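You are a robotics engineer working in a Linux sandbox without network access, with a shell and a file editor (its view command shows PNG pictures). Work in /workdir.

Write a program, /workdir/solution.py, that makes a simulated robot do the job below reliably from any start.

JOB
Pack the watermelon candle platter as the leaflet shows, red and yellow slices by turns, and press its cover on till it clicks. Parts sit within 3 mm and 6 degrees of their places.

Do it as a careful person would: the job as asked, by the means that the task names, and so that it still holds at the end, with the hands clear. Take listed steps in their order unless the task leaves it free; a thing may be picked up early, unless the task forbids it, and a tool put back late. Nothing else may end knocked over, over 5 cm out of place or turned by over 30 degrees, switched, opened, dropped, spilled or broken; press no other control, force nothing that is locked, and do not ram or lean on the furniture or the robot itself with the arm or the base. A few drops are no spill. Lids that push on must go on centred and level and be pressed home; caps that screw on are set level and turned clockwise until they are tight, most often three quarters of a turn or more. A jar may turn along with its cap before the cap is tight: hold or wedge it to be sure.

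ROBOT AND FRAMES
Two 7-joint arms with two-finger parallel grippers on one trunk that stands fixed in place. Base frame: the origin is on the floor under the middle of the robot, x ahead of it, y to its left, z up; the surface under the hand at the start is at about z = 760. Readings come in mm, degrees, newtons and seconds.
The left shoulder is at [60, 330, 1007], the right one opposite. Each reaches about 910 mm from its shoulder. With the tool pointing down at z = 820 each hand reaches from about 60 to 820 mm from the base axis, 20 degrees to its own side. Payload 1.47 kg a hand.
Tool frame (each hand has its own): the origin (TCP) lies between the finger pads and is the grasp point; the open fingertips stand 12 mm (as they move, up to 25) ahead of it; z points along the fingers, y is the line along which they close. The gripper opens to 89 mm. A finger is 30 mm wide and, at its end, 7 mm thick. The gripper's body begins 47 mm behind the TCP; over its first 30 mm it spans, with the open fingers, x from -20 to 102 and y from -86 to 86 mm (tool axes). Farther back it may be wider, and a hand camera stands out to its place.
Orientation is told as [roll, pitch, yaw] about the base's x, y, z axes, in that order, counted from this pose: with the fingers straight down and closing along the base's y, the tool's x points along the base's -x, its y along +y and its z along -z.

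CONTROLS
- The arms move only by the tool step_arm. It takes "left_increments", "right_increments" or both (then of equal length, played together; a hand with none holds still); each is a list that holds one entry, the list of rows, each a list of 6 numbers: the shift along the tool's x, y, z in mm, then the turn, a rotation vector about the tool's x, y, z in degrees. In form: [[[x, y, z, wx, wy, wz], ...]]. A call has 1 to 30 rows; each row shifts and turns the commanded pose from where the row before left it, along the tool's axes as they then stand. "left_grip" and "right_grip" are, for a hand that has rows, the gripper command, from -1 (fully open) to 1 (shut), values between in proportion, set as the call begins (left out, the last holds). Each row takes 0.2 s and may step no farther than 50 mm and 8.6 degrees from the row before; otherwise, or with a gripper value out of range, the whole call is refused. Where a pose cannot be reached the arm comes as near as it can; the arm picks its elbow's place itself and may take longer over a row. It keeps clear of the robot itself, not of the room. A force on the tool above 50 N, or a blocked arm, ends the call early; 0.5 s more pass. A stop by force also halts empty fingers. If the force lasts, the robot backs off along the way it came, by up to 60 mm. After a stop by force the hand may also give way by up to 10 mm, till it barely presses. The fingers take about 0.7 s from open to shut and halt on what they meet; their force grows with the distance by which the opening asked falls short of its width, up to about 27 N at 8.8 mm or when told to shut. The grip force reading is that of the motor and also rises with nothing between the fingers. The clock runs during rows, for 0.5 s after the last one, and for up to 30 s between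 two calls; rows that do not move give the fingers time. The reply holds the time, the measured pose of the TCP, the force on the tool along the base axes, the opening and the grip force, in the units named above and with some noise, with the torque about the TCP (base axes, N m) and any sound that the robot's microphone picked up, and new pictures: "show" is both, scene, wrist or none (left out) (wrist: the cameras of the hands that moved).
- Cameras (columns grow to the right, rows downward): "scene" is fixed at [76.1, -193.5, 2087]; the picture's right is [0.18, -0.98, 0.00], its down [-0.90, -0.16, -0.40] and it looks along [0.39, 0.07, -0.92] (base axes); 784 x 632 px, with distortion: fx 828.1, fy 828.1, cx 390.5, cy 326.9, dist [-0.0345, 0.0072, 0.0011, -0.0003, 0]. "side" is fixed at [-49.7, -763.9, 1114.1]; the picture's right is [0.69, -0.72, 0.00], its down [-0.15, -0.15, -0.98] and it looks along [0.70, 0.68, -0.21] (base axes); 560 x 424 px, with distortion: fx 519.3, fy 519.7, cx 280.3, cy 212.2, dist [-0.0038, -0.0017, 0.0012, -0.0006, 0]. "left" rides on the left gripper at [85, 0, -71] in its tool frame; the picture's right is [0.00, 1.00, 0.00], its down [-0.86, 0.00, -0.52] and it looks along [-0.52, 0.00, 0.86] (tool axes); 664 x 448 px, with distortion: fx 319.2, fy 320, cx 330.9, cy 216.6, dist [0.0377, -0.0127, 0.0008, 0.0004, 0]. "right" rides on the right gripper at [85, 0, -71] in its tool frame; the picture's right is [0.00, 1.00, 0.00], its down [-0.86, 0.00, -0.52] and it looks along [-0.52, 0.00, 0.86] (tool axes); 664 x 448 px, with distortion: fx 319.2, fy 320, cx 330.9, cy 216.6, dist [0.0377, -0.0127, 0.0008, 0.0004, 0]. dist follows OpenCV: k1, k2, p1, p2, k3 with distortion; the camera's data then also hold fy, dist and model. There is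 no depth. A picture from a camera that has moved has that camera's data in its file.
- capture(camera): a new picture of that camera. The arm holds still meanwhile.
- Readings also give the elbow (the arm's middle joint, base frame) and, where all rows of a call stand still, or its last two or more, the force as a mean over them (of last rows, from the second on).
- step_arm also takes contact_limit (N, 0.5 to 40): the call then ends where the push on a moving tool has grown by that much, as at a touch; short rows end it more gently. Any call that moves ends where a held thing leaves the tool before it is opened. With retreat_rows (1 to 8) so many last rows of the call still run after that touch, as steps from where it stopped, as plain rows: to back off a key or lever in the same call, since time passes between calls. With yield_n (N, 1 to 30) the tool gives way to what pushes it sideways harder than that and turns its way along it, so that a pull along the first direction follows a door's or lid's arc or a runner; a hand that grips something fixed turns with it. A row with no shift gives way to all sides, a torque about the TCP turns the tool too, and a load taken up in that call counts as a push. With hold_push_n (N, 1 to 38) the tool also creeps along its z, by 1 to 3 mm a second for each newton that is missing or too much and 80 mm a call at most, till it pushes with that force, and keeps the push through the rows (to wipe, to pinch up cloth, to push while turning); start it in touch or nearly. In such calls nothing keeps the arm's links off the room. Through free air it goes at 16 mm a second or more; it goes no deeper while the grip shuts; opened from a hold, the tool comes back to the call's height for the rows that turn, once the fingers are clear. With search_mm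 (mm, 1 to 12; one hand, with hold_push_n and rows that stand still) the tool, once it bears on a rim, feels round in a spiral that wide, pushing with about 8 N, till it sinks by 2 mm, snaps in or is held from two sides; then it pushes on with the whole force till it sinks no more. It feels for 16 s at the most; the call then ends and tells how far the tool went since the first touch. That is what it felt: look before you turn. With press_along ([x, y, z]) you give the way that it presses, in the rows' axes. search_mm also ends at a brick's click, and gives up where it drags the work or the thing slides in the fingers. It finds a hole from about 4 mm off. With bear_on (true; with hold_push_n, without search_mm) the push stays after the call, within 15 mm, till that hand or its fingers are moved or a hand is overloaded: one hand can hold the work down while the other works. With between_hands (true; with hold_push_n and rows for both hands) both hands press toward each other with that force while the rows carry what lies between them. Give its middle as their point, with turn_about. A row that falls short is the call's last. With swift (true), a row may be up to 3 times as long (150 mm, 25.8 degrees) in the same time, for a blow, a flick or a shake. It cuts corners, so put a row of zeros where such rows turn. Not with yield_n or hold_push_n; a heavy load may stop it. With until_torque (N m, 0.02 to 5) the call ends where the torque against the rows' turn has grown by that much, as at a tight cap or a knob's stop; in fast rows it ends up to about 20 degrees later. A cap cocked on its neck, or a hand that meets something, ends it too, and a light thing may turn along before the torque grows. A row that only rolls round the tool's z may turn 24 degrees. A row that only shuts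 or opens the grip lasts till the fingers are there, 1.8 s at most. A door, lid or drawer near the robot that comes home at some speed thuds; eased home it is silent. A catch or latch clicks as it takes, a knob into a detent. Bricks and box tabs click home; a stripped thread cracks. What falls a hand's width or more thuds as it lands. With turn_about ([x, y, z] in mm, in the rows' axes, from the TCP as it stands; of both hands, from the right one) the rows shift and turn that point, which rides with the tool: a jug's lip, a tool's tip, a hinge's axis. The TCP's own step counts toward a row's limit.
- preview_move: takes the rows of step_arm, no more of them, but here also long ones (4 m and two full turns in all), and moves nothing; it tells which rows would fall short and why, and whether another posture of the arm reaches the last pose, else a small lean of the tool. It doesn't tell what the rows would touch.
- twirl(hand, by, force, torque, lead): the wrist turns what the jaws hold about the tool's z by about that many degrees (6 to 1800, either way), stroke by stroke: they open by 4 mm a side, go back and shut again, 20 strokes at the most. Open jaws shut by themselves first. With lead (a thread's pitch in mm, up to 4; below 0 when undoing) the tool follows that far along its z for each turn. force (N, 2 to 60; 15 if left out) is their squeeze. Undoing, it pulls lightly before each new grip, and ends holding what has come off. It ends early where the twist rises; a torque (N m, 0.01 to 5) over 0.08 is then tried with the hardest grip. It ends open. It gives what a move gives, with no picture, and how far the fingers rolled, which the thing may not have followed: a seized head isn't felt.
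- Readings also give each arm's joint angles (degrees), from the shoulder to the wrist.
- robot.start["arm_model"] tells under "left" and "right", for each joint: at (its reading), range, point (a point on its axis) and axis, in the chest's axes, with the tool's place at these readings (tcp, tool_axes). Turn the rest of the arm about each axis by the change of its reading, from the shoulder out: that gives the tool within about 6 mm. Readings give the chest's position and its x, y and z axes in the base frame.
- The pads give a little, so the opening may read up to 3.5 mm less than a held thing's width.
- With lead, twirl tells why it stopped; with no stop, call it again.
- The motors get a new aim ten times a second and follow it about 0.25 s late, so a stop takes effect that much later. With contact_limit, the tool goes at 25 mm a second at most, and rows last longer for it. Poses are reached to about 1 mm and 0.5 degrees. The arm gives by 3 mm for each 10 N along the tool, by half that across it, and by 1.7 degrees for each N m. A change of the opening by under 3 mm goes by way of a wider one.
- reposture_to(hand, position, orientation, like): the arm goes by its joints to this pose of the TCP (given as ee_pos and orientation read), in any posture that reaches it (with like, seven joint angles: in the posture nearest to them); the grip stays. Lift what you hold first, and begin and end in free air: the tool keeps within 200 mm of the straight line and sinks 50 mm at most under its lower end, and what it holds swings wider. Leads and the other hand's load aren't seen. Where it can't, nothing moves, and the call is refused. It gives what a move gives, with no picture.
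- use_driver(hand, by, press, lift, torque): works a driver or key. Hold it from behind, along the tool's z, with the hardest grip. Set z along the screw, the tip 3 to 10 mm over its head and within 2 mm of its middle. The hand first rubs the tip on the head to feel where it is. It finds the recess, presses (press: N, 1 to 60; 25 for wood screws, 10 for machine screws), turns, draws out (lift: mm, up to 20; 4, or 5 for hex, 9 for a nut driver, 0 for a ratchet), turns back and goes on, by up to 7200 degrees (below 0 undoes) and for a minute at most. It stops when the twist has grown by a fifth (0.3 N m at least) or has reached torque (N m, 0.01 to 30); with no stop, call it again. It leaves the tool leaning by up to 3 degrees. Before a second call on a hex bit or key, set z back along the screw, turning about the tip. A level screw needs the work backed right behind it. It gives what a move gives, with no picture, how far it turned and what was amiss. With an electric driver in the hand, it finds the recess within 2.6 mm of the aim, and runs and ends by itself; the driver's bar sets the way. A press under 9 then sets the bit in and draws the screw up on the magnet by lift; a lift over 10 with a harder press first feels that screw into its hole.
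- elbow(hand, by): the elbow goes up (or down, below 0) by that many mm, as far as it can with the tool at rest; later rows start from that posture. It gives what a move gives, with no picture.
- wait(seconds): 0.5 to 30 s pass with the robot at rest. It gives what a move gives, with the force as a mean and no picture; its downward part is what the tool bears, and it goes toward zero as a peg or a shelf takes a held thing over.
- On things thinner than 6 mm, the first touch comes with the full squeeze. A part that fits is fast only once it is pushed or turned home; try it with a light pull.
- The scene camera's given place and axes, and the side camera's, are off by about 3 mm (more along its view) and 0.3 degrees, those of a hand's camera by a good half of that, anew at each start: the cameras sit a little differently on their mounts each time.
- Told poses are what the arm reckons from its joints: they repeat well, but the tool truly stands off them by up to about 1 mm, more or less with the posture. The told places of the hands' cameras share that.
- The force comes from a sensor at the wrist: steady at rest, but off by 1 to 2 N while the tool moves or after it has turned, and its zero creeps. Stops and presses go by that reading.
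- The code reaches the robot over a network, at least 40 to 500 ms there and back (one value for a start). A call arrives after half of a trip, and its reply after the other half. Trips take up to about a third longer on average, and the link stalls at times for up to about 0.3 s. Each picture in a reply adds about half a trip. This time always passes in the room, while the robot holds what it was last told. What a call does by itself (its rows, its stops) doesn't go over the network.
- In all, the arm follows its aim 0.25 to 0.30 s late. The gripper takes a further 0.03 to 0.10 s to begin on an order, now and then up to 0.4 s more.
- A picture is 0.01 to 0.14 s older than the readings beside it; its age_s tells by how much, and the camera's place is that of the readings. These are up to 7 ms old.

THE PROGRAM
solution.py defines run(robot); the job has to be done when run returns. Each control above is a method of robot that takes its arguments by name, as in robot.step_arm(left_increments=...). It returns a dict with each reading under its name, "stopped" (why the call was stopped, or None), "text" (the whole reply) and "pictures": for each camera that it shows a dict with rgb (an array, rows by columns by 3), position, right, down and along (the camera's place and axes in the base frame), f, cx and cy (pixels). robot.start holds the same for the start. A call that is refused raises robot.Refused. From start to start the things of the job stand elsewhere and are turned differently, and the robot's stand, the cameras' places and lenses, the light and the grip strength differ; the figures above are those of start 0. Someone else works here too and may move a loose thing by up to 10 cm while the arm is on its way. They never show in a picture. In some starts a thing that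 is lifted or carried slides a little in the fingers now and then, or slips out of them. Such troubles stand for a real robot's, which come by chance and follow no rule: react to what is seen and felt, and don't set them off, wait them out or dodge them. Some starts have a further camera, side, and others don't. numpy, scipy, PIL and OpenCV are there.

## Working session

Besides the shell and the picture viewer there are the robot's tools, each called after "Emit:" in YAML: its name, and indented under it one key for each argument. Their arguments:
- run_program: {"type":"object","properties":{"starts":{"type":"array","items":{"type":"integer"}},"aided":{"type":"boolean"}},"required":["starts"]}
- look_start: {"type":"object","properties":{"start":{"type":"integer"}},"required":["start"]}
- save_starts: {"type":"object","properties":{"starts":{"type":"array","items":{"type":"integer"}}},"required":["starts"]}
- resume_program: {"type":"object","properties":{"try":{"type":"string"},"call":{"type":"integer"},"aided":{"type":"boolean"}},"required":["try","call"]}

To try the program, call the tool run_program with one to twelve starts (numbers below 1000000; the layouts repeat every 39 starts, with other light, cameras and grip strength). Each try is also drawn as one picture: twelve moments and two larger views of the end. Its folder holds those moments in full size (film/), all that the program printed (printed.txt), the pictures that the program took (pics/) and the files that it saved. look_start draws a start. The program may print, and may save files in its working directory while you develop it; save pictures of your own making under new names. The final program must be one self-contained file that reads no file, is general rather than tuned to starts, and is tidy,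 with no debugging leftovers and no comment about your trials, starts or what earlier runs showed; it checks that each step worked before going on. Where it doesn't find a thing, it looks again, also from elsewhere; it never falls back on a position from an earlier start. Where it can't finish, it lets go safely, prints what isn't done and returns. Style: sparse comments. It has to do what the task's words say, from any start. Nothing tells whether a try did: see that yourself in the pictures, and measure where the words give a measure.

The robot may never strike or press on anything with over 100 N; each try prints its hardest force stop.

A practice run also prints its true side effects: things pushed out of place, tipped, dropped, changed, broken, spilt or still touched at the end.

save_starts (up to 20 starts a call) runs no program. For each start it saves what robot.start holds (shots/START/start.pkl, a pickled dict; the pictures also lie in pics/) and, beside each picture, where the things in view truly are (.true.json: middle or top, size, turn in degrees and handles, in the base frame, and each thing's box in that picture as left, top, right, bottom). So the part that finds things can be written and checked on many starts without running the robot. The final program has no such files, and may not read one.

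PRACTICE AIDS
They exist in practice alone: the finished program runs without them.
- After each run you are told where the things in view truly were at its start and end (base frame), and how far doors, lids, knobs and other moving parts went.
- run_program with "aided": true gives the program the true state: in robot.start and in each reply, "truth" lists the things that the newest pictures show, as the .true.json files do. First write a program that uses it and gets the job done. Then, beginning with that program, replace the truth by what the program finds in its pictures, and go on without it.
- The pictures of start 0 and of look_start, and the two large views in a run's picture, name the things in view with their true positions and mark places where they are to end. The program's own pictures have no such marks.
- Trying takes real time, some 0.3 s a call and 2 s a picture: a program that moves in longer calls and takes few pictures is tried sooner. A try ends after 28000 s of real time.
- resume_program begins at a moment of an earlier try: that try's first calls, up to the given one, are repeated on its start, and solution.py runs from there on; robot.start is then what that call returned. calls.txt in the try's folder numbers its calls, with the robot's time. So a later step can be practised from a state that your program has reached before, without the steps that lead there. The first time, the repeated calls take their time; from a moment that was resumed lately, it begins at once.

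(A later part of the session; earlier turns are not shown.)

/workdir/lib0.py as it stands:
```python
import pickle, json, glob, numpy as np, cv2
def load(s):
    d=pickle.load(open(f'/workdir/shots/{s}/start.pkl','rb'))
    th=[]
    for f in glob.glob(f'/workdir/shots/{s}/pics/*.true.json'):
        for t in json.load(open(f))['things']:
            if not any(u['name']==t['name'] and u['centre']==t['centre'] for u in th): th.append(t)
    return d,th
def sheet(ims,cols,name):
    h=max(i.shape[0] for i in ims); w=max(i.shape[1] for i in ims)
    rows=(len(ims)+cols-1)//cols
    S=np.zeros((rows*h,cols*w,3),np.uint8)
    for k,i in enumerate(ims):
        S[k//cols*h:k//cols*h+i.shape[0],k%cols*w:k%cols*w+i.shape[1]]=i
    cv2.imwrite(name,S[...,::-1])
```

Emit:
run_program:
  starts: [55,115,133,44,46,47,48,49,50,51,52,53]
  aided: true

```text
start 55: the program ran to its end; ended at 362 s after 173 calls; force stops 0; side effects: none; picture: runs/012_start55/film.png
truly, at the start (base frame, mm): round gift platter middle [557.0, 12.0, 772.0], turned -87.0 degrees; round white candle middle [323.0, -231.0, 778.0], turned -99.0 degrees; red slice candle middle [395.0, 313.0, 785.0], turned 46.0 degrees; yellow slice candle middle [398.0, 192.0, 785.0], turned 92.0 degrees; red slice candle middle [587.0, 182.0, 785.0], turned -110.0 degrees; yellow slice candle middle [506.0, 331.0, 785.0], turned 62.0 degrees; red slice candle middle [504.0, 201.0, 785.0], turned -90.0 degrees; yellow slice candle middle [622.0, 296.0, 785.0], turned 117.0 degrees; clear platter cover middle [562.0, -201.0, 813.0], turned -6.0 degrees; slice candle board middle [514.0, 247.0, 764.0], turned -102.0 degrees; platter cover board middle [503.0, -214.0, 764.0], turned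 -97.0 degrees
truly, at the end (base frame, mm): round gift platter middle [557.0, 11.0, 772.0], turned -87.0 degrees; round white candle middle [556.0, 11.0, 801.0], turned -163.0 degrees; red slice candle middle [595.0, 37.0, 790.0], turned 31.0 degrees; yellow slice candle middle [517.0, -14.0, 790.0], turned -148.0 degrees; red slice candle middle [515.0, 32.0, 790.0], turned 153.0 degrees; yellow slice candle middle [598.0, -9.0, 790.0], turned -28.0 degrees; red slice candle middle [559.0, -35.0, 790.0], turned -87.0 degrees; yellow slice candle middle [555.0, 58.0, 790.0], turned 92.0 degrees; clear platter cover middle [557.0, 11.0, 819.0], turned 26.0 degrees; sponge middle [425.0, -630.0, 776.0]; candle snuffer middle [457.0, -770.0, 775.0], turned 174.0 degrees; kitchen scale middle [450.0, 830.0, 769.0], turned -90.0 degrees; slice candle board middle [514.0, 247.0, 764.0], turned -102.0 degrees; platter cover board middle [503.0, -214.0, 764.0], turned -97.0 degrees; craft stick middle [670.0, 485.0, 761.0], turned -92.0 degrees
The platter is packed and its cover has clicked on.

start 115: the program ran to its end; ended at 368 s after 177 calls; force stops 0; side effects: none; picture: runs/012_start115/film.png
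truly, at the start (base frame, mm): round gift platter middle [608.0, -87.0, 772.0], turned -82.0 degrees; round white candle middle [438.0, -339.0, 778.0], turned -90.0 degrees; red slice candle middle [481.0, 238.0, 785.0], turned -144.0 degrees; yellow slice candle middle [464.0, 38.0, 782.0], turned -174.0 degrees; red slice candle middle [721.0, 71.0, 785.0], turned -68.0 degrees; yellow slice candle middle [602.0, 191.0, 785.0], turned 92.0 degrees; red slice candle middle [595.0, 97.0, 785.0], turned -82.0 degrees; yellow slice candle middle [720.0, 215.0, 785.0], turned -14.0 degrees; clear platter cover middle [657.0, -313.0, 813.0], turned -93.0 degrees; platter cover board middle [617.0, -311.0, 764.0], turned -93.0 degrees; slice candle board middle [598.0, 144.0, 764.0], turned -94.0 degrees; spoon rest middle [775.0, -520.0, 774.0], turned -6.0 degrees; platter leaflet middle [942.0, -242.0, 893.0], turned -89.0 degrees
truly, at the end (base frame, mm): round gift platter middle [608.0, -87.0, 772.0], turned -82.0 degrees; round white candle middle [608.0, -88.0, 801.0], turned 29.0 degrees; red slice candle middle [565.0, -69.0, 790.0], turned 158.0 degrees; yellow slice candle middle [651.0, -104.0, 790.0], turned -22.0 degrees; red slice candle middle [614.0, -133.0, 790.0], turned -81.0 degrees; yellow slice candle middle [602.0, -40.0, 790.0], turned 97.0 degrees; red slice candle middle [645.0, -58.0, 790.0], turned 38.0 degrees; yellow slice candle middle [572.0, -115.0, 790.0], turned -142.0 degrees; clear platter cover middle [608.0, -87.0, 819.0], turned -58.0 degrees; kitchen scale tare button middle [464.0, 675.0, 779.0], slid to -0.0 (shut 0.0, open 2.0); sponge middle [525.0, -730.0, 776.0]; kitchen scale middle [550.0, 730.0, 769.0], turned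 -90.0 degrees
truly, parts that move: kitchen scale tare button slides from 0 (shut) to 2 (open) mm: -0 at the start, -0 to -0 on the way, -0 at the end
The platter is packed and its cover has clicked on.

start 133: the program ran to its end; ended at 503 s after 223 calls; force stops 0; side effects: none; picture: runs/012_start133/film.png
truly, at the start (base frame, mm): round gift platter middle [557.0, 12.0, 772.0], turned -87.0 degrees; round white candle middle [323.0, -231.0, 778.0], turned -99.0 degrees; red slice candle middle [395.0, 313.0, 785.0], turned 46.0 degrees; yellow slice candle middle [398.0, 192.0, 785.0], turned 92.0 degrees; red slice candle middle [587.0, 182.0, 785.0], turned -110.0 degrees; yellow slice candle middle [506.0, 331.0, 785.0], turned 62.0 degrees; red slice candle middle [504.0, 201.0, 785.0], turned -90.0 degrees; yellow slice candle middle [622.0, 296.0, 785.0], turned 117.0 degrees; clear platter cover middle [562.0, -201.0, 813.0], turned -6.0 degrees; platter cover board middle [503.0, -214.0, 764.0], turned -97.0 degrees; slice candle board middle [514.0, 247.0, 764.0], turned -102.0 degrees; platter leaflet middle [810.0, -150.0, 893.0], turned -90.0 degrees
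truly, at the end (base frame, mm): round gift platter middle [557.0, 12.0, 772.0], turned -87.0 degrees; round white candle middle [557.0, 11.0, 801.0], turned -70.0 degrees; red slice candle middle [596.0, 37.0, 790.0], turned 32.0 degrees; yellow slice candle middle [598.0, -9.0, 790.0], turned -28.0 degrees; red slice candle middle [515.0, 33.0, 790.0], turned 152.0 degrees; yellow slice candle middle [518.0, -14.0, 790.0], turned -147.0 degrees; red slice candle middle [559.0, -35.0, 790.0], turned -86.0 degrees; yellow slice candle middle [555.0, 58.0, 790.0], turned 92.0 degrees; clear platter cover middle [557.0, 12.0, 819.0], turned -3.0 degrees; sponge middle [425.0, -630.0, 776.0]; kitchen scale tare button middle [364.0, 775.0, 779.0], slid to -0.0 (shut 0.0, open 2.0); candle snuffer middle [457.0, -770.0, 775.0], turned 174.0 degrees; kitchen scale middle [450.0, 830.0, 769.0], turned -90.0 degrees; slice candle board middle [514.0, 247.0, 764.0], turned -102.0 degrees; platter cover board middle [503.0, -214.0, 764.0], turned -97.0 degrees; craft stick middle [670.0, 485.0, 761.0], turned -92.0 degrees
truly, parts that move: kitchen scale tare button slides from 0 (shut) to 2 (open) mm: -0 at the start, -0 to -0 on the way, -0 at the end
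Setback: the yellow slice did not go into its place
Setback: the yellow slice has shifted too far in the fingers
The platter is packed and its cover has clicked on.

start 44: the program ran to its end; ended at 371 s after 191 calls; force stops 0; side effects: none; picture: runs/012_start44/film.png
truly, at the start (base frame, mm): round gift platter middle [554.0, 91.0, 772.0], turned -69.0 degrees; round white candle middle [417.0, -124.0, 796.0], turned -80.0 degrees; red slice candle middle [350.0, 424.0, 781.0], turned -85.0 degrees; yellow slice candle middle [357.0, 336.0, 782.0], turned -16.0 degrees; red slice candle middle [610.0, 281.0, 785.0], turned 129.0 degrees; yellow slice candle middle [496.0, 459.0, 785.0], turned -36.0 degrees; red slice candle middle [522.0, 349.0, 785.0], turned 129.0 degrees; yellow slice candle middle [603.0, 425.0, 785.0], turned -97.0 degrees; clear platter cover middle [558.0, -185.0, 813.0], turned -92.0 degrees; platter cover board middle [518.0, -184.0, 764.0], turned -92.0 degrees; slice candle board middle [501.0, 361.0, 764.0], turned -92.0 degrees
truly, at the end (base frame, mm): round gift platter middle [554.0, 91.0, 772.0], turned -69.0 degrees; round white candle middle [554.0, 90.0, 801.0], turned -59.0 degrees; red slice candle middle [524.0, 55.0, 790.0], turned -130.0 degrees; yellow slice candle middle [583.0, 127.0, 790.0], turned 51.0 degrees; red slice candle middle [537.0, 134.0, 790.0], turned 111.0 degrees; yellow slice candle middle [571.0, 48.0, 790.0], turned -69.0 degrees; red slice candle middle [600.0, 83.0, 790.0], turned -11.0 degrees; yellow slice candle middle [509.0, 99.0, 790.0], turned 171.0 degrees; clear platter cover middle [554.0, 91.0, 819.0], turned -70.0 degrees; sponge middle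 [425.0, -580.0, 776.0]; slice candle board middle [501.0, 361.0, 764.0], turned -92.0 degrees; craft stick middle [670.0, 535.0, 761.0], turned -92.0 degrees
Setback: the yellow slice did not go into its place
The platter is packed and its cover has clicked on.

start 46: the program ran to its end; ended at 346 s after 154 calls; force stops 0; side effects: none; picture: runs/012_start46/film.png
truly, at the start (base frame, mm): round gift platter middle [514.0, -133.0, 772.0], turned 2.0 degrees; round white candle middle [376.0, -351.0, 796.0], turned 100.0 degrees; red slice candle middle [383.0, 176.0, 785.0], turned -137.0 degrees; yellow slice candle middle [419.0, 18.0, 785.0], turned -163.0 degrees; red slice candle middle [604.0, 28.0, 785.0], turned -61.0 degrees; yellow slice candle middle [473.0, 181.0, 785.0], turned 121.0 degrees; red slice candle middle [506.0, 64.0, 785.0], turned -71.0 degrees; yellow slice candle middle [612.0, 237.0, 782.0], turned -26.0 degrees; clear platter cover middle [535.0, -390.0, 813.0], turned -90.0 degrees; platter cover board middle [495.0, -390.0, 764.0], turned -90.0 degrees; slice candle board middle [500.0, 111.0, 764.0], turned -83.0 degrees; platter leaflet middle [835.0, -285.0, 893.0], turned -91.0 degrees
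truly, at the end (base frame, mm): round gift platter middle [514.0, -133.0, 772.0], turned 2.0 degrees; round white candle middle [514.0, -133.0, 801.0], turned 131.0 degrees; red slice candle middle [490.0, -93.0, 790.0], turned 122.0 degrees; yellow slice candle middle [539.0, -172.0, 790.0], turned -58.0 degrees; red slice candle middle [492.0, -174.0, 790.0], turned -117.0 degrees; yellow slice candle middle [537.0, -92.0, 790.0], turned 62.0 degrees; red slice candle middle [561.0, -131.0, 790.0], turned 2.0 degrees; yellow slice candle middle [468.0, -135.0, 790.0], turned -178.0 degrees; clear platter cover middle [514.0, -133.0, 819.0], turned -58.0 degrees; kitchen scale middle [450.0, 680.0, 769.0], turned -90.0 degrees; platter cover board middle [495.0, -390.0, 764.0], turned -90.0 degrees; sponge middle [425.0, -780.0, 776.0]; wax pellet tub middle [645.0, 690.0, 815.0], turned -70.0 degrees
Setback: the cover slipped out of the fingers
The platter is packed and its cover has clicked on.

start 47: the program ran to its end; ended at 362 s after 190 calls; force stops 0; side effects: none; picture: runs/012_start47/film.png
truly, at the start (base frame, mm): round gift platter middle [595.0, -38.0, 772.0], turned -93.0 degrees; round white candle middle [381.0, -250.0, 787.0], turned -96.0 degrees; red slice candle middle [588.0, 380.0, 776.0], turned -61.0 degrees; yellow slice candle middle [479.0, 190.0, 785.0], turned 54.0 degrees; red slice candle middle [630.0, 173.0, 785.0], turned -98.0 degrees; yellow slice candle middle [545.0, 267.0, 785.0], turned 96.0 degrees; red slice candle middle [549.0, 99.0, 781.0], turned 105.0 degrees; yellow slice candle middle [648.0, 250.0, 785.0], turned 83.0 degrees; clear platter cover middle [602.0, -273.0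, 813.0], turned -96.0 degrees; platter cover board middle [562.0, -269.0, 764.0], turned -96.0 degrees; slice candle board middle [545.0, 220.0, 764.0], turned -90.0 degrees
truly, at the end (base frame, mm): round gift platter middle [595.0, -38.0, 772.0], turned -93.0 degrees; round white candle middle [594.0, -39.0, 801.0], turned -71.0 degrees; red slice candle middle [635.0, -63.0, 790.0], turned -33.0 degrees; yellow slice candle middle [593.0, -84.0, 790.0], turned -92.0 degrees; red slice candle middle [553.0, -58.0, 790.0], turned -152.0 degrees; yellow slice candle middle [636.0, -17.0, 790.0], turned 27.0 degrees; red slice candle middle [597.0, 9.0, 790.0], turned 87.0 degrees; yellow slice candle middle [556.0, -13.0, 790.0], turned 147.0 degrees; clear platter cover middle [595.0, -38.0, 819.0], turned -69.0 degrees; sponge middle [475.0, -680.0, 776.0]; kitchen scale middle [500.0, 780.0, 769.0], turned -90.0 degrees; candle snuffer middle [507.0, -820.0, 775.0], turned 174.0 degrees; platter cover board middle [562.0, -269.0, 764.0], turned -96.0 degrees
Setback: the yellow slice has shifted too far in the fingers
Setback: the yellow slice has shifted too far in the fingers
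The platter is packed and its cover has clicked on.

start 48: the program ran to its end; ended at 276 s after 150 calls; force stops 0; side effects: none; picture: runs/012_start48/film.png
truly, at the start (base frame, mm): round gift platter middle [580.0, -143.0, 772.0], turned -87.0 degrees; round white candle middle [387.0, -380.0, 787.0], turned -17.0 degrees; red slice candle middle [461.0, 262.0, 776.0], turned 119.0 degrees; yellow slice candle middle [429.0, 99.0, 785.0], turned 134.0 degrees; red slice candle middle [623.0, 91.0, 785.0], turned -88.0 degrees; yellow slice candle middle [523.0, 169.0, 785.0], turned 106.0 degrees; red slice candle middle [522.0, 39.0, 785.0], turned 5.0 degrees; yellow slice candle middle [660.0, 193.0, 783.0], turned 39.0 degrees; clear platter cover middle [578.0, -364.0, 813.0], turned 121.0 degrees; slice candle board middle [531.0, 123.0, 764.0], turned -80.0 degrees; platter cover board middle [555.0, -396.0, 764.0], turned -90.0 degrees
truly, at the end (base frame, mm): round gift platter middle [580.0, -143.0, 772.0], turned -87.0 degrees; round white candle middle [580.0, -144.0, 801.0], turned 17.0 degrees; red slice candle middle [539.0, -122.0, 790.0], turned 153.0 degrees; yellow slice candle middle [622.0, -163.0, 790.0], turned -27.0 degrees; red slice candle middle [583.0, -190.0, 790.0], turned -87.0 degrees; yellow slice candle middle [542.0, -168.0, 790.0], turned -147.0 degrees; red slice candle middle [620.0, -117.0, 790.0], turned 33.0 degrees; yellow slice candle middle [579.0, -97.0, 790.0], turned 93.0 degrees; clear platter cover middle [580.0, -143.0, 819.0], turned 153.0 degrees; kitchen scale tare button middle [414.0, 625.0, 779.0], slid to -0.0 (shut 0.0, open 2.0); kitchen scale middle [500.0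, 680.0, 769.0], turned -90.0 degrees; platter cover board middle [555.0, -396.0, 764.0], turned -90.0 degrees; sponge middle [475.0, -780.0, 776.0]
truly, parts that move: kitchen scale tare button slides from 0 (shut) to 2 (open) mm: -0 at the start, -0 to -0 on the way, -0 at the end
The platter is packed and its cover has clicked on.

start 49: the program ran to its end; ended at 290 s after 150 calls; force stops 0; side effects: none; picture: runs/012_start49/film.png
truly, at the start (base frame, mm): round gift platter middle [530.0, -140.0, 772.0], turned -70.0 degrees; round white candle middle [367.0, -402.0, 796.0], turned 151.0 degrees; red slice candle middle [400.0, 214.0, 782.0], turned 83.0 degrees; yellow slice candle middle [321.0, 18.0, 779.0], turned -43.0 degrees; red slice candle middle [597.0, 51.0, 785.0], turned -78.0 degrees; yellow slice candle middle [486.0, 147.0, 785.0], turned 93.0 degrees; red slice candle middle [481.0, 53.0, 785.0], turned -81.0 degrees; yellow slice candle middle [571.0, 142.0, 785.0], turned 85.0 degrees; clear platter cover middle [535.0, -378.0, 813.0], turned -86.0 degrees; slice candle board middle [484.0, 100.0, 764.0], turned -93.0 degrees; platter cover board middle [495.0, -381.0, 764.0], turned -86.0 degrees; craft stick middle [670.0, 335.0, 761.0], turned -92.0 degrees; craft stick middle [683.0, 324.0, 761.0], turned -92.0 degrees; craft stick middle [697.0, 341.0, 761.0], turned -90.0 degrees; craft stick middle [712.0, 319.0, 761.0], turned -88.0 degrees; craft stick middle [737.0, 347.0, 761.0], turned -81.0 degrees
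truly, at the end (base frame, mm): round gift platter middle [530.0, -140.0, 772.0], turned -70.0 degrees; round white candle middle [530.0, -141.0, 801.0], turned 170.0 degrees; red slice candle middle [515.0, -96.0, 790.0], turned 110.0 degrees; yellow slice candle middle [546.0, -184.0, 790.0], turned -70.0 degrees; red slice candle middle [576.0, -148.0, 790.0], turned -10.0 degrees; yellow slice candle middle [485.0, -132.0, 790.0], turned 169.0 degrees; red slice candle middle [500.0, -176.0, 790.0], turned -130.0 degrees; yellow slice candle middle [560.0, -105.0, 790.0], turned 49.0 degrees; clear platter cover middle [530.0, -140.0, 819.0], turned -64.0 degrees; kitchen scale tare button middle [364.0, 625.0, 779.0], slid to -0.0 (shut 0.0, open 2.0); kitchen scale middle [450.0, 680.0, 769.0], turned -90.0 degrees; platter cover board middle [495.0, -381.0, 764.0], turned -86.0 degrees; wax pellet tub middle [645.0, 690.0, 815.0], turned -70.0 degrees
truly, parts that move: kitchen scale tare button slides from 0 (shut) to 2 (open) mm: -0 at the start, -0 to -0 on the way, -0 at the end
The platter is packed and its cover has clicked on.

start 50: the program ran to its end; ended at 416 s after 192 calls; force stops 0; side effects: none; picture: runs/012_start50/film.png
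truly, at the start (base frame, mm): round gift platter middle [621.0, -104.0, 772.0], turned 101.0 degrees; round white candle middle [520.0, -371.0, 796.0], turned -145.0 degrees; red slice candle middle [488.0, 212.0, 783.0], turned 87.0 degrees; yellow slice candle middle [515.0, 91.0, 785.0], turned 143.0 degrees; red slice candle middle [709.0, 71.0, 785.0], turned -101.0 degrees; yellow slice candle middle [598.0, 189.0, 785.0], turned -117.0 degrees; red slice candle middle [605.0, 47.0, 785.0], turned -1.0 degrees; yellow slice candle middle [725.0, 217.0, 785.0], turned -159.0 degrees; clear platter cover middle [640.0, -355.0, 813.0], turned -79.0 degrees; platter cover board middle [601.0, -363.0, 764.0], turned -79.0 degrees; slice candle board middle [626.0, 122.0, 764.0], turned -93.0 degrees
truly, at the end (base frame, mm): round gift platter middle [621.0, -104.0, 772.0], turned 101.0 degrees; round white candle middle [620.0, -105.0, 801.0], turned -135.0 degrees; red slice candle middle [656.0, -74.0, 790.0], turned 40.0 degrees; yellow slice candle middle [665.0, -119.0, 790.0], turned -19.0 degrees; red slice candle middle [577.0, -89.0, 790.0], turned 161.0 degrees; yellow slice candle middle [586.0, -135.0, 790.0], turned -138.0 degrees; red slice candle middle [629.0, -150.0, 790.0], turned -79.0 degrees; yellow slice candle middle [612.0, -59.0, 790.0], turned 101.0 degrees; clear platter cover middle [621.0, -104.0, 819.0], turned -68.0 degrees; kitchen scale tare button middle [464.0, 625.0, 779.0], slid to -0.0 (shut 0.0, open 2.0); kitchen scale middle [550.0, 680.0, 769.0], turned -90.0 degrees; sponge middle [525.0, -780.0, 776.0]; platter cover board middle [601.0, -363.0, 764.0], turned -79.0 degrees
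truly, parts that move: kitchen scale tare button slides from 0 (shut) to 2 (open) mm: -0 at the start, -0 to -0 on the way, -0 at the end
Setback: the red slice slipped out of the fingers
Setback: the yellow slice has shifted too far in the fingers
Setback: the yellow slice slipped out of the fingers
The platter is packed and its cover has clicked on.

start 51: the program ran to its end; ended at 276 s after 140 calls; force stops 0; side effects: none; picture: runs/012_start51/film.png
truly, at the start (base frame, mm): round gift platter middle [560.0, 63.0, 772.0], turned 71.0 degrees; round white candle middle [424.0, -138.0, 796.0], turned 22.0 degrees; red slice candle middle [442.0, 349.0, 785.0], turned 86.0 degrees; yellow slice candle middle [419.0, 234.0, 785.0], turned -154.0 degrees; red slice candle middle [667.0, 277.0, 784.0], turned -69.0 degrees; yellow slice candle middle [485.0, 433.0, 780.0], turned -27.0 degrees; red slice candle middle [521.0, 253.0, 785.0], turned -7.0 degrees; yellow slice candle middle [655.0, 404.0, 785.0], turned -120.0 degrees; clear platter cover middle [594.0, -177.0, 813.0], turned -87.0 degrees; platter cover board middle [554.0, -179.0, 764.0], turned -87.0 degrees; slice candle board middle [530.0, 307.0, 764.0], turned -86.0 degrees; platter leaflet middle [868.0, -96.0, 893.0], turned -92.0 degrees; spoon rest middle [725.0, -370.0, 774.0], turned -6.0 degrees
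truly, at the end (base frame, mm): round gift platter middle [560.0, 63.0, 772.0], turned 71.0 degrees; round white candle middle [559.0, 63.0, 801.0], turned 34.0 degrees; red slice candle middle [591.0, 28.0, 790.0], turned -49.0 degrees; yellow slice candle middle [545.0, 20.0, 790.0], turned -109.0 degrees; red slice candle middle [514.0, 54.0, 790.0], turned -169.0 degrees; yellow slice candle middle [605.0, 73.0, 790.0], turned 12.0 degrees; red slice candle middle [575.0, 108.0, 790.0], turned 71.0 degrees; yellow slice candle middle [530.0, 98.0, 790.0], turned 131.0 degrees; clear platter cover middle [560.0, 63.0, 819.0], turned -75.0 degrees; sponge middle [475.0, -580.0, 776.0]; slice candle board middle [530.0, 307.0, 764.0], turned -86.0 degrees; kitchen scale tare button middle [414.0, 825.0, 779.0], slid to -0.0 (shut 0.0, open 2.0)
truly, parts that move: kitchen scale tare button slides from 0 (shut) to 2 (open) mm: -0 at the start, -0 to -0 on the way, -0 at the end
The platter is packed and its cover has clicked on.

start 52: the program ran to its end; ended at 344 s after 164 calls; force stops 0; side effects: none; picture: runs/012_start52/film.png
truly, at the start (base frame, mm): round gift platter middle [538.0, -123.0, 772.0], turned -91.0 degrees; round white candle middle [410.0, -415.0, 796.0], turned -56.0 degrees; red slice candle middle [368.0, 170.0, 785.0], turned -131.0 degrees; yellow slice candle middle [383.0, 8.0, 783.0], turned 4.0 degrees; red slice candle middle [591.0, 43.0, 785.0], turned 40.0 degrees; yellow slice candle middle [487.0, 128.0, 785.0], turned -166.0 degrees; red slice candle middle [463.0, 3.0, 781.0], turned 83.0 degrees; yellow slice candle middle [606.0, 181.0, 785.0], turned -71.0 degrees; clear platter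 cover middle [524.0, -362.0, 813.0], turned -85.0 degrees; slice candle board middle [495.0, 120.0, 764.0], turned -90.0 degrees; platter cover board middle [484.0, -365.0, 764.0], turned -85.0 degrees
truly, at the end (base frame, mm): round gift platter middle [537.0, -123.0, 772.0], turned -91.0 degrees; round white candle middle [538.0, -124.0, 801.0], turned -27.0 degrees; red slice candle middle [537.0, -169.0, 790.0], turned -91.0 degrees; yellow slice candle middle [577.0, -147.0, 790.0], turned -31.0 degrees; red slice candle middle [578.0, -100.0, 790.0], turned 28.0 degrees; yellow slice candle middle [539.0, -76.0, 790.0], turned 88.0 degrees; red slice candle middle [498.0, -98.0, 790.0], turned 149.0 degrees; yellow slice candle middle [497.0, -145.0, 790.0], turned -151.0 degrees; clear platter cover middle [537.0, -123.0, 819.0], turned -55.0 degrees; kitchen scale tare button middle [364.0, 625.0, 779.0], slid to -0.0 (shut 0.0, open 2.0); kitchen scale middle [450.0, 680.0, 769.0], turned -90.0 degrees; platter cover board middle [484.0, -365.0, 764.0], turned -85.0 degrees; sponge middle [425.0, -780.0, 776.0]; wax pellet tub middle [645.0, 690.0, 815.0], turned -70.0 degrees
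truly, parts that move: kitchen scale tare button slides from 0 (shut) to 2 (open) mm: -0 at the start, -0 to -0 on the way, -0 at the end
Setback: the yellow slice has shifted too far in the fingers
The platter is packed and its cover has clicked on.

start 53: the program ran to its end; ended at 315 s after 140 calls; force stops 0; side effects: none; picture: runs/012_start53/film.png
truly, at the start (base frame, mm): round gift platter middle [639.0, 52.0, 772.0], turned -97.0 degrees; round white candle middle [541.0, -200.0, 796.0], turned 86.0 degrees; red slice candle middle [487.0, 338.0, 785.0], turned 14.0 degrees; yellow slice candle middle [486.0, 262.0, 785.0], turned 90.0 degrees; red slice candle middle [683.0, 237.0, 785.0], turned 180.0 degrees; yellow slice candle middle [650.0, 420.0, 780.0], turned 82.0 degrees; red slice candle middle [606.0, 284.0, 785.0], turned 95.0 degrees; yellow slice candle middle [738.0, 362.0, 783.0], turned 163.0 degrees; clear platter cover middle [652.0, -236.0, 813.0], turned -2.0 degrees; platter cover board middle [601.0, -214.0, 764.0], turned -91.0 degrees; slice candle board middle [596.0, 299.0, 764.0], turned -92.0 degrees
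truly, at the end (base frame, mm): round gift platter middle [639.0, 52.0, 772.0], turned -97.0 degrees; round white candle middle [639.0, 52.0, 801.0], turned 108.0 degrees; red slice candle middle [677.0, 23.0, 790.0], turned -37.0 degrees; yellow slice candle middle [603.0, 80.0, 790.0], turned 143.0 degrees; red slice candle middle [596.0, 33.0, 790.0], turned -156.0 degrees; yellow slice candle middle [634.0, 5.0, 790.0], turned -96.0 degrees; red slice candle middle [646.0, 98.0, 790.0], turned 84.0 degrees; yellow slice candle middle [682.0, 70.0, 790.0], turned 23.0 degrees; clear platter cover middle [639.0, 52.0, 819.0], turned 20.0 degrees; sponge middle [525.0, -630.0, 776.0]; candle snuffer middle [557.0, -770.0, 775.0], turned 174.0 degrees; slice candle board middle [596.0, 299.0, 764.0], turned -92.0 degrees
The platter is packed and its cover has clicked on.
```

```bash
cd /workdir; ./sm 12
```

```text
== 012_start115 END calls 177 looks 51 cpu 43 real 508
 S rL0>2(t8) rL0>3 rL15>5 {L9 [2.2, 0.2, 1.0] [0.1, -0.4, -0.0] 0.99} rR0>1 {L14 [5.4, -0.1, 2.4] [0.1, -1.3, 0.2] 0.91} t yR0>0(t11) yL0>2 yL0>4 wR90>N(t90) wR90>N(t88) t wR53>N(t89) {L39 [1.2, -0.1, 4.7] [-0.0, 9.8, -0.0] 0.87} t wR0>w cR0>c {L48 [0.7, -0.2, 2.5] [-1.4, 0.2, 0.0] 0.87} <snap>
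== 012_start133 END calls 223 looks 66 cpu 42 real 622
 S rL0>1(t13) rL0>1 rL0>3 t rL0>5 yL0>2 yL0>0 {L24 [-0.5, -0.0, 1.3] [-0.0, -4.5, -0.0] 0.99} t t t t t t [#95 L30 the yellow slice did not go into its place] t S yL0>0 yR0>4 {L40 [-4.9, -0.1, 1.8] [-0.1, 0.7, -0.3] 0.87} [#131 L40 the yellow slice has shifted too far in the fingers] t S yR0>4 t wR90>N(t89) t wL53>N(t89) {L54 [-0.1, -0.1, 2.0] [0.0, 3.5, 0.0] 0.80} t wR0>w cR0>c <snap> t
== 012_start44 END calls 191 looks 58 cpu 51 real 518
 S rL0>4(t18) rL0>4(t14) t rL0>2 rL0>0 yL0>3 yL0>5 yL30>N(t15) {L29 [-0.3, 0.4, 0.9] [0.1, 6.1, -0.4] 0.78} t yL0>1 t t t t t t t [#125 L39 the yellow slice did not go into its place] t S yL0>3 yR0>3 wR0>w cR0>c <snap>
== 012_start46 END calls 154 looks 44 cpu 35 real 490
 S rR0>4 {L3 [4.2, 0.1, 1.1] [-0.1, -0.6, -0.1] 0.97} t rR0>0 rR0>2 t yR0>5 t yL0>1 yL0>3(t17) wR0>w {L33 [-0.9, -0.1, 3.4] [-0.4, 0.5, -0.0] 0.96} cR0>c [#128 L37 the cover slipped out of the fingers] S cR0>c {L41 [3.0, -0.0, 3.0] [-0.0, 0.7, -0.0] 0.90} <snap>
== 012_start47 END calls 190 looks 53 cpu 35 real 507
 S rL0>0 rL0>2(t13) rL0>4 yL0>1 yL0>3 yR0>5 yL0>5 pv#99 pv#101 REF#103 pv#104 {L29 [-2.4, -0.0, 0.8] [-0.4, 0.6, -0.1] 0.99} [#112 L30 the yellow slice has shifted too far in the fingers] t S yR0>5 {L35 [4.8, 0.0, 2.0] [0.3, -2.0, -0.0] 0.92} [#130 L35 the yellow slice has shifted too far in the fingers] t S yR0>5 wR0>w {L45 [-1.0, -0.1, 3.9] [0.0, 1.8, -0.0] 0.97} cR0>c <snap> t
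== 012_start48 END calls 150 looks 45 cpu 25 real 428
 S rL0>3 rR0>5(t9) rR0>1 t rR0>5 yR0>0 t t t yR0>4 yL0>2(t16) wR0>w cR0>c <snap> t
== 012_start49 END calls 150 looks 45 cpu 30 real 424
 S rL0>2(t23) rL0>2(t19) rR0>4 t rR0>0 t yR0>3 yR0>5(t13) yL0>1 t t t wR0>w t cR0>c <snap> t
== 012_start50 END calls 192 looks 53 cpu 34 real 545
 S rL0>3 rR0>5 [#30 L7 the red slice slipped out of the fingers] S rR0>5 t rR0>1(t13) t yR0>0 t yL0>4 {L27 [3.0, 0.1, 15.2] [0.6, -2.3, -0.6] 0.97} [#97 L27 the yellow slice has shifted too far in the fingers] t S yL0>2 [#115 L31 the yellow slice slipped out of the fingers] S yR0>4 yL0>2 t wR0>w cR0>c <snap> t
== 012_start51 END calls 140 looks 41 cpu 32 real 417
 S rL0>5 rL0>1 rL0>3(t14) t yL0>4 t yL0>2 yL0>0(t10) wR0>w t cR0>c <snap>
== 012_start52 END calls 164 looks 48 cpu 30 real 497
 S rR0>3(t9) rR0>3(t14) t rR0>5 rR0>5 {L10 [10.2, 0.3, 4.1] [0.3, -6.2, -0.1] 0.91} rL0>1 {L15 [-3.1, -0.0, 2.8] [-0.0, -3.0, -0.1] 0.99} yL0>2(t13) {L20 [-4.0, 0.0, 1.5] [-0.2, 2.6, -0.2] 0.97} [#68 L20 the yellow slice has shifted too far in the fingers] t S yR0>0 t yR0>2 t yL0>4 wR0>w cR0>c {L45 [0.6, 0.4, 2.1] [0.8, -0.1, -0.0] 0.87} <snap> t
== 012_start53 END calls 140 looks 41 cpu 27 real 430
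 S rL0>5 rL0>3 rL0>1 t yL0>2 yL0>4(t11) yL42>0(t18) t wR0>w cR0>c <snap>
== 012_start55 END calls 173 looks 50 cpu 39 real 522
 S rL0>1 rL0>3 rL0>5 t yL0>2 yL0>0 yR0>4 t wR90>N(t89) t wR53>N(t89) {L37 [3.2, 0.1, 2.7] [0.0, 9.4, 0.0] 0.85} t wL0>w cR0>c cR0>c <snap> t
```

```bash
cd /workdir && ./lg 12_133 80 90 190 'truth|loose' | sed 's/stopped in row.*/STOP/'; echo; ./lg 12_44 106 120 230 'truth|loose'| sed 's/stopped in row.*/STOP/'; python3 rp.py 12_133 24,25,26 1; cp v/a.png v/b.png; python3 rp.py 12_44 33,34,35 1; python3 - <<'E'
import cv2,numpy as np
cv2.imwrite('/workdir/v/a.png',np.vstack([cv2.imread('/workdir/v/b.png'),cv2.imread('/workdir/v/a.png')]))
E
```

```text
  #80 step l n18 [603.4, -13.1, 862.5] [0.0, 0.2, 62.4] F [1.9, 0.1, -1.8] w 44.2 q [ 15.  64. -94.] t 170.8 
LOAD yellow slice shift [-0.5 -0.   1.3] turn [-0.  -4.5 -0. ] s0.99
LOOK 24 (#80) 0.3s pla [557.3  11.6 760.7] y-27.7 t0.1 s0.85
   packed 1 [-0.   0.2  0.   0.  -0.  -0.2] s0.99 | 3 [ 0.6  0.5  0.  -0.   0.   0. ] s0.96 | 5 [0.3 0.6 0.  0.  0.  0.4] s0.92 | 2 [ 0.2  0.   0.   0.  -0.  -0.1] s0.92
  #81 step l n2 [604.0, -12.3, 855.0] [-0.2, 4.7, 62.4] F [1.7, 0.0, -1.6] w 44.2 q [ 19.  62. -97.] t 172.7 
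  #82 step l n6 [604.1, -11.4, 829.5] [-0.2, 4.6, 61.9] F [-0.1, 0.0, -0.2] w 44.2 q [ 19.  59. -98.] t 174.8 
  #83 step l n6 [599.1, -9.6, 829.0] [-0.2, 4.6, 61.9] F [0.1, 0.0, -0.4] w 44.2 q [ 21.  59. -99.] t 177.0 
LOAD yellow slice shift [ 0.3  0.  -0.2] turn [-0.1  0.1  0. ] s0.99
LOOK 25 (#83) 0.3s pla [557.5  11.6 760.6] y-27.7 t0.1 s0.89
   packed 1 [-0.   0.2  0.   0.  -0.  -0.2] s0.99 | 3 [ 0.6  0.5 -0.  -0.   0.   0.1] s0.96 | 5 [0.3 0.6 0.  0.  0.  0.6] s0.94 | 2 [ 0.2  0.   0.   0.  -0.  -0.1] s0.92
  #84 step l n10 [598.5, -9.0, 828.9] [0.0, 4.2, 62.4] F [-0.1, -0.4, 0.8] w 44.2 q [ 20.  59. -98.] t 179.4 ["STOP
  #85 step l n4 [598.5, -8.4, 832.7] [-0.1, 4.2, 62.4] F [-0.2, 0.0, -0.7] w 44.2 q [ 20.  59. -98.] t 181.1 
LOAD yellow slice shift [ 0.1  0.  -0.1] turn [-0.1  0.1  0. ] s0.99
LOOK 26 (#85) 0.3s pla [557.4  11.9 760.4] y-27.6 t0.2 s0.84
   packed 1 [-0.   0.2  0.   0.  -0.  -0.2] s0.99 | 3 [ 0.6  0.5  0.  -0.   0.  -0. ] s0.95 | 5 [0.2 0.6 0.  0.  0.  0.8] s0.92 | 2 [ 0.2  0.   0.   0.  -0.  -0.1] s0.92
  #86 step l n13 [598.6, -8.5, 828.8] [0.0, 4.2, 62.4] F [0.3, -0.3, 0.5] w 44.2 q [ 20.  59. -98.] t 183.9 ["STOP
  #87 step l n4 [598.6, -7.8, 832.8] [-0.1, 4.2, 62.4] F [0.4, -0.2, -0.7] w 44.2 q [ 20.  59. -98.] t 185.6 
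LOAD yellow slice shift [-0. -0.  0.] turn [0.  0.  0.1] s0.99
LOOK 27 (#87) 0.3s pla [557.5  12.  760.5] y-27.6 t0.2 s0.86
   packed 1 [-0.   0.2  0.   0.  -0.  -0.2] s0.99 | 3 [ 0.6  0.5 -0.  -0.   0.  -0.1] s0.95 | 5 [0.1 0.7 0.  0.  0.  0.8] s0.93 | 2 [ 0.2  0.   0.   0.  -0.  -0.1] s0.92
  #88 step l n12 [599.6, -8.8, 828.8] [-0.1, 4.7, 62.4] F [0.0, 0.1, 0.4] w 44.2 q [ 20.  59. -98.] t 188.2 ["STOP
  #89 step l n4 [599.2, -9.0, 832.5] [-0.2, 4.6, 62.4] F [-0.4, 0.0, -0.6] w 44.2 q [ 20.  59. -98.] t 189.9 
LOAD yellow slice shift [ 0.   0.  -0.1] turn [ 0.   0.  -0.1] s0.99
LOOK 28 (#89) 0.3s pla [557.3  11.8 760.5] y-27.6 t0.1 s0.88
   packed 1 [-0.   0.2  0.   0.  -0.  -0.2] s0.99 | 3 [ 0.6  0.6 -0.  -0.   0.   0. ] s0.95 | 5 [0.1 0.8 0.  0.  0.  0.4] s0.94 | 2 [ 0.2  0.   0.   0.  -0.  -0.1] s0.92
  #90 step l n13 [598.6, -8.3, 828.7] [-0.1, 4.7, 62.4] F [0.4, -0.2, 0.7] w 44.2 q [ 20.  59. -98.] t 192.6 ["STOP

  #106 step l n2 [429.2, 318.6, 806.0] [0.1, -0.2, -119.3] F [0.1, 0.0, -0.1] w 58.0 q [-1. 32. 63.] t 198.1 
  #107 step l n1 [429.1, 318.5, 806.2] [0.0, 0.3, -119.3] F [-0.1, -0.1, 0.1] w 44.0 q [-2. 32. 64.] t 199.1 
  #108 step l n4 [429.4, 318.4, 828.1] [0.0, 0.3, -119.3] F [-0.1, 0.0, -0.7] w 44.0 q [-4. 36. 66.] t 200.6 
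INSERT
  #110 step l n16 [568.4, 50.3, 862.1] [-0.1, 0.4, -156.5] F [-0.2, -0.1, -1.0] w 44.0 q [ 6. 55. 49.] t 204.7 
LOAD yellow slice shift [0.2 0.1 0.1] turn [0.3 0.  0. ] s0.86
LOOK 33 (#110) 0.6s pla [552.8  91.3 757.9] y-128.6 t0.0 s0.66
   packed 4 [-0.1 -1.   0.   0.  -0.  -0.9] s0.97 | 2 [-0.1 -0.9  0.   0.   0.  -2.5] s0.99 | 0 [-0.1 -0.6  0.   0.   0.  -2.3] s0.96 | 5 [-0.1  0.4  0.  -0.   0.  -0. ] s0.93
  #111 step l n3 [571.9, 42.6, 850.4] [0.3, 0.0, -158.4] F [-0.1, 0.0, -0.9] w 44.0 q [ 6. 54. 47.] t 207.2 
  #112 step l n6 [572.1, 42.5, 843.0] [0.2, 0.0, -158.4] F [-0.2, 0.3, 0.2] w 44.0 q [ 6. 53. 47.] t 208.6 ["STOP
  #113 step l n2 [572.1, 42.5, 843.0] [0.2, 0.0, -158.4] F [0.0, 0.1, 0.4] w 44.0 q [ 6. 53. 47.] t 209.6 
LOAD yellow slice shift [-0.3  0.   0.2] turn [ 0.1 -0.1  0. ] s0.88
LOOK 34 (#113) 0.3s pla [552.9  91.1 758.7] y-128.6 t0.1 s0.85
   packed 4 [-0.  -1.1  0.   0.   0.  -1. ] s0.98 | 2 [-0.1 -0.9 -0.   0.   0.  -2.6] s0.98 | 0 [-0.1 -0.6  0.   0.   0.  -2.3] s0.96 | 5 [-0.1  0.4  0.  -0.   0.  -0. ] s0.93
  #114 step l n22 [571.9, 42.8, 843.0] [0.2, 0.0, -158.4] F [0.2, -0.1, 0.4] w 44.0 q [ 6. 53. 47.] t 211.9 ["STOP
  #115 step l n4 [571.8, 42.9, 846.3] [0.2, 0.0, -158.4] F [0.0, -0.1, -0.6] w 44.0 q [ 6. 53. 47.] t 213.4 
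LOAD yellow slice shift [ 0. -0. -0.] turn [0.1 0.  0. ] s0.94
LOOK 35 (#115) 0.3s pla [553.1  91.1 758.5] y-128.6 t0.1 s0.85
   packed 4 [-0.  -1.2  0.   0.   0.  -1.1] s0.98 | 2 [-0.1 -0.8 -0.   0.  -0.  -2.7] s0.97 | 0 [-0.1 -0.6  0.   0.   0.  -2.3] s0.96 | 5 [-0.1  0.4  0.  -0.   0.  -0. ] s0.93
  #116 step l n24 [571.4, 44.0, 842.8] [0.2, 0.0, -158.4] F [-0.3, -0.1, 0.5] w 44.0 q [ 6. 53. 47.] t 215.6 ["STOP
  #117 step l n4 [571.5, 44.1, 846.4] [0.2, 0.0, -158.4] F [-0.1, -0.1, -0.5] w 44.0 q [ 6. 53. 47.] t 217.1 
LOAD yellow slice shift [-0. -0. -0.] turn [-0. -0. -0.] s0.93
LOOK 36 (#117) 0.3s pla [553.1  91.2 758.5] y-128.6 t0.1 s0.85
   packed 4 [-0.  -1.2  0.   0.   0.  -1.1] s0.98 | 2 [-0.2 -0.8 -0.   0.  -0.  -2.6] s0.98 | 0 [-0.1 -0.6  0.   0.   0.  -2.3] s0.96 | 5 [-0.1  0.4  0.  -0.   0.  -0. ] s0.93
  #118 step l n23 [571.9, 43.8, 842.9] [0.2, 0.0, -158.4] F [-0.2, -0.1, 0.7] w 44.0 q [ 6. 53. 47.] t 219.4 ["STOP
  #119 step l n4 [571.1, 44.1, 846.1] [0.2, 0.0, -158.4] F [0.0, 0.0, -0.5] w 44.0 q [ 6. 53. 47.] t 220.8 
LOAD yellow slice shift [-0.  0.  0.] turn [-0.  0.  0.] s0.92
LOOK 37 (#119) 0.2s pla [553.   91.1 758.4] y-128.6 t0.1 s0.86
   packed 4 [ 0.  -1.2  0.   0.   0.  -1.1] s0.98 | 2 [-0.2 -0.8 -0.   0.  -0.  -2.7] s0.98 | 0 [-0.1 -0.6  0.   0.   0.  -2.3] s0.96 | 5 [-0.1  0.4  0.  -0.   0.  -0. ] s0.93
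  #120 step l n24 [570.8, 45.4, 842.9] [0.6, 0.4, -158.4] F [0.2, -0.3, 0.5] w 44.0 q [ 6. 52. 47.] t 222.9 ["STOP
```

View /workdir/v/a.png

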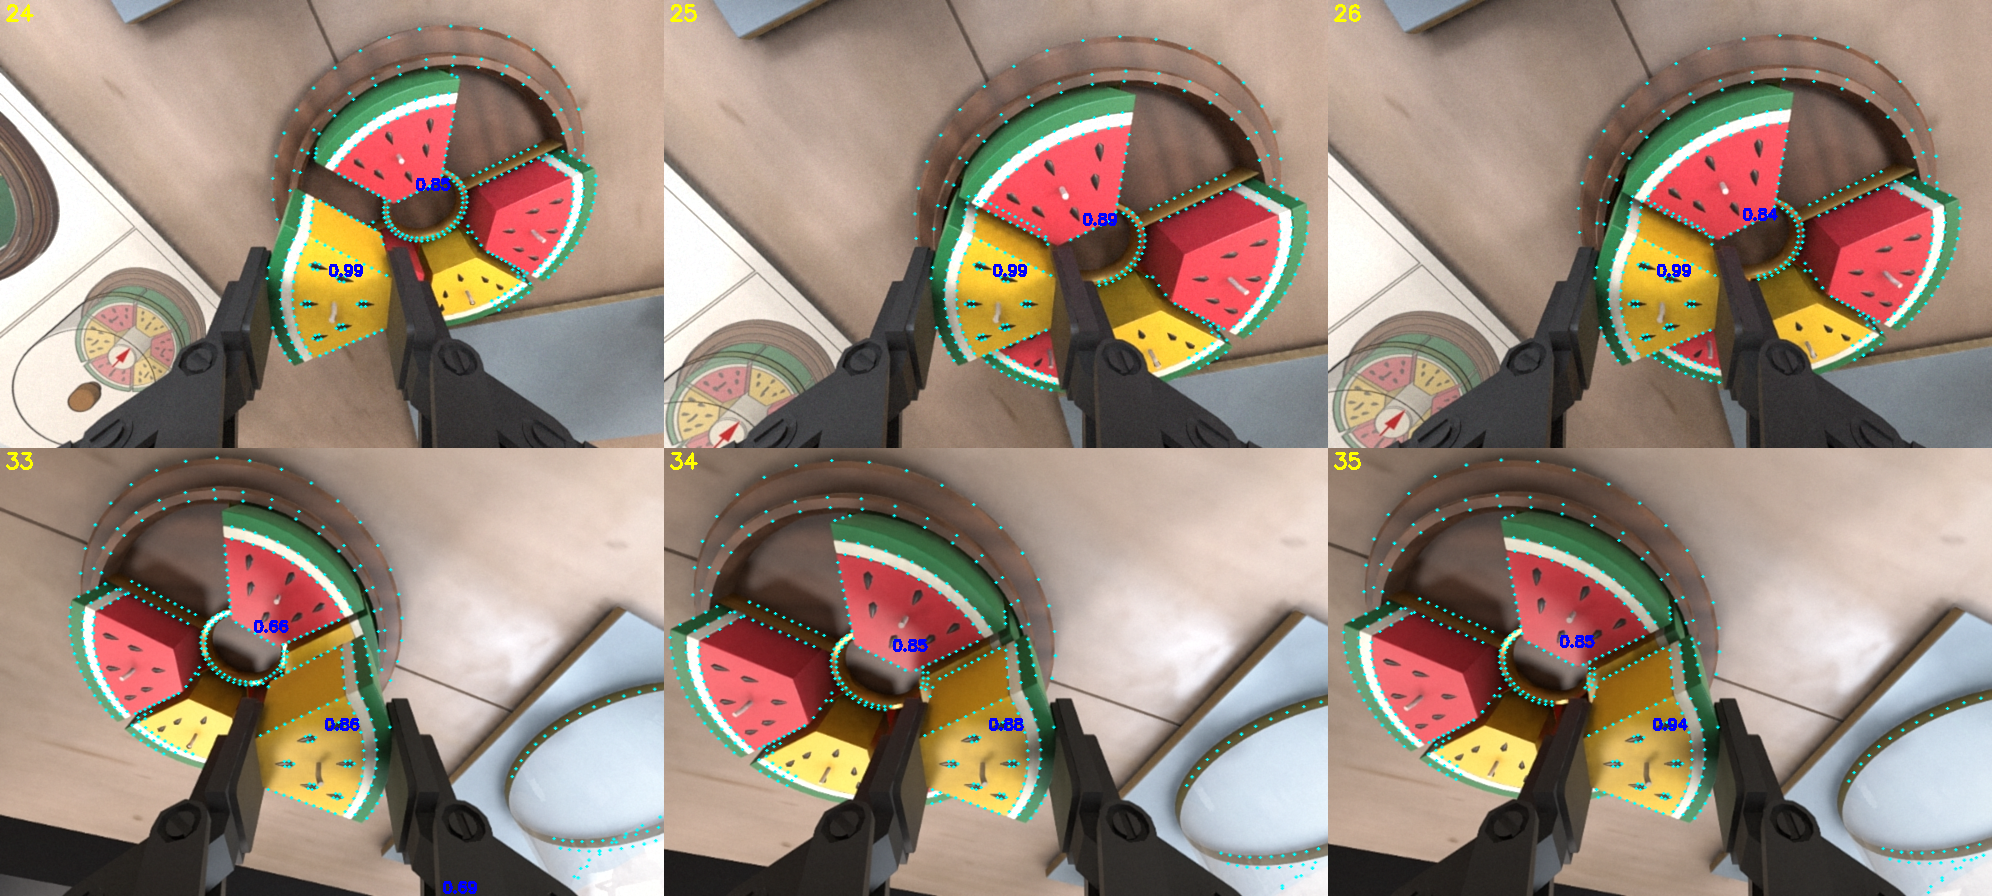

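```bash
cd /workdir && grep -E "^LOOK (2[3-9]|3[0-3]) " runs/012_start44/log.txt; ./lg 12_47 97 110 250 'truth|loose|packed|LOOK'; for s in 49 52 47; do grep -B1 "snap" runs/012_start$s/log.txt | cut -c1-220; done
```

```text
LOOK 23 (#74) 0.0s pla [552.5  91.4 758.4] y-9.7 t0.1 s0.00
LOOK 24 (#80) 0.3s pla [553.   90.8 758.8] y-9.3 t0.2 s0.86
LOOK 25 (#83) 0.3s pla [553.   91.1 758.6] y-9.0 t0.2 s0.82
LOOK 26 (#87) 0.5s pla [552.9  91.4 758.4] y-9.0 t0.1 s0.85
LOOK 27 (#89) 3.8s pla [548.9  98.9 760.4] y-126.3 t0.0 s0.51
LOOK 28 (#90) 0.2s pla [548.9  98.9 760.4] y-126.3 t0.0 s0.56
LOOK 29 (#95) 0.2s pla [548.9  98.9 760.4] y-126.3 t0.0 s0.57
LOOK 30 (#101) 3.8s pla [548.9  98.9 760.4] y-126.3 t0.0 s0.00
LOOK 31 (#103) 0.1s pla [548.9  98.9 760.4] y-126.3 t0.0 s0.00
LOOK 32 (#104) 0.1s pla [548.9  98.9 760.4] y-126.3 t0.0 s0.00
LOOK 33 (#110) 0.6s pla [552.8  91.3 757.9] y-128.6 t0.0 s0.66
  #97 step l n1 [550.4, 170.7, 807.6] [-0.1, -0.2, 161.7] F [-0.2, 0.2, 0.0] w 44.0 q [-41.  51.  27.] t 185.3 
  #98 step l n4 [550.3, 170.6, 829.5] [-0.1, -0.2, 161.7] F [-0.1, 0.4, -0.8] w 44.0 q [-39.  54.  26.] t 186.8 
INSERT
  #99 preview ['left hand would fall short: row 21, 22, 23 (row 21: joint 1 at its end (1 is at the shoulder); short by 12.0 mm and 7.0 degrees; another posture of th']
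  #100 elbo l n0 [550.7, 170.4, 829.9] [-0.1, -0.1, 161.7] F [0.0, 0.0, -0.5] w 44.0 q [-19.  47.  13.] t 188.3 ['left hand out of reach, approached as far as the arm can: row 1']
  #101 preview ['left hand would fall short: row 21, 22, 23 (row 21: joint 1 at its end (1 is at the shoulder); short by 12.0 mm and 7.0 degrees; another posture of th']
  #102 step l n9 [549.9, 170.5, 999.6] [-0.1, 0.0, 161.6] F [-0.3, 0.1, -0.5] w 44.0 q [-11.  71.   8.] t 191.0 
  #103 reposture_to REFUSED it found no way there; nothing moved
  #104 preview ['left hand would fall short: row 19, 20, 21, 22 (row 19: joint 1 at its end (1 is at the shoulder); short by 6.0 mm and 3.0 degrees; another posture of']
  #105 step l n1 [550.5, 170.8, 1000.7] [-0.1, 0.0, 161.6] F [0.1, 0.3, -0.5] w 44.0 q [-11.  71.   8.] t 192.2 
  #106 repo l n0 [309.7, 520.0, 1027.3] [-0.1, 0.0, -142.5] F [0.2, -0.1, -0.4] w 44.0 q [-33.  89.  35.] t 195.4 
  #108 step l n30 [589.4, -92.5, 863.5] [-0.2, -0.4, -3.8] F [2.6, -2.4, -1.0] w 44.0 q [  -6.   68. -142.] t 203.1 
  #109 step l n2 [589.5, -92.1, 863.8] [-0.2, -0.4, -3.8] F [2.5, -2.7, -0.8] w 44.0 q [  -6.   68. -142.] t 204.2 
LOAD yellow slice shift [-2.4 -0.   0.8] turn [-0.4  0.6 -0.1] s0.99
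  #110 step l n2 [589.4, -90.1, 853.3] [-0.6, -0.6, -3.8] F [2.7, -2.5, -0.9] w 44.0 q [  -6.   65. -143.] t 205.9 
  #144 step r n10 [531.9, -140.7, 873.0] [0.6, -0.5, -161.1] F [-0.6, -0.2, 1.8] w 27.5 q [-3. 51.  5.] t 277.9 
  #145 step r n13 [531.4, -141.0, 871.8] [0.6, -0.5, -161.1] F [0.0, -0.5, 0.9] w 27.5 q [-3. 51.  5.] t 281.3 ['heard: snap', "stopped in row 13 (right hand): the force on the tool changed by as much as was asked; the c
  #158 step r n11 [536.3, -122.0, 872.2] [0.6, 0.3, -151.9] F [0.1, -0.4, 0.7] w 27.7 q [-28.  55.  15.] t 330.0 
  #159 step r n13 [535.9, -122.2, 871.1] [0.7, 0.2, -151.9] F [0.2, -0.1, 0.7] w 27.7 q [-28.  55.  15.] t 333.1 ['heard: snap', "stopped in row 12 (right hand): the force on the tool changed by as much as was asked; the
  #184 step r n10 [594.7, -37.6, 870.5] [0.0, -0.2, -152.8] F [0.1, -0.3, 0.2] w 27.6 q [ 21.  62. -11.] t 349.2 
  #185 step r n13 [594.9, -37.7, 869.3] [-0.1, -0.3, -152.8] F [0.3, -0.1, -0.1] w 27.6 q [ 21.  62. -11.] t 352.7 ['heard: snap', "stopped in row 13 (right hand): the force on the tool changed by as much as was asked; t
```

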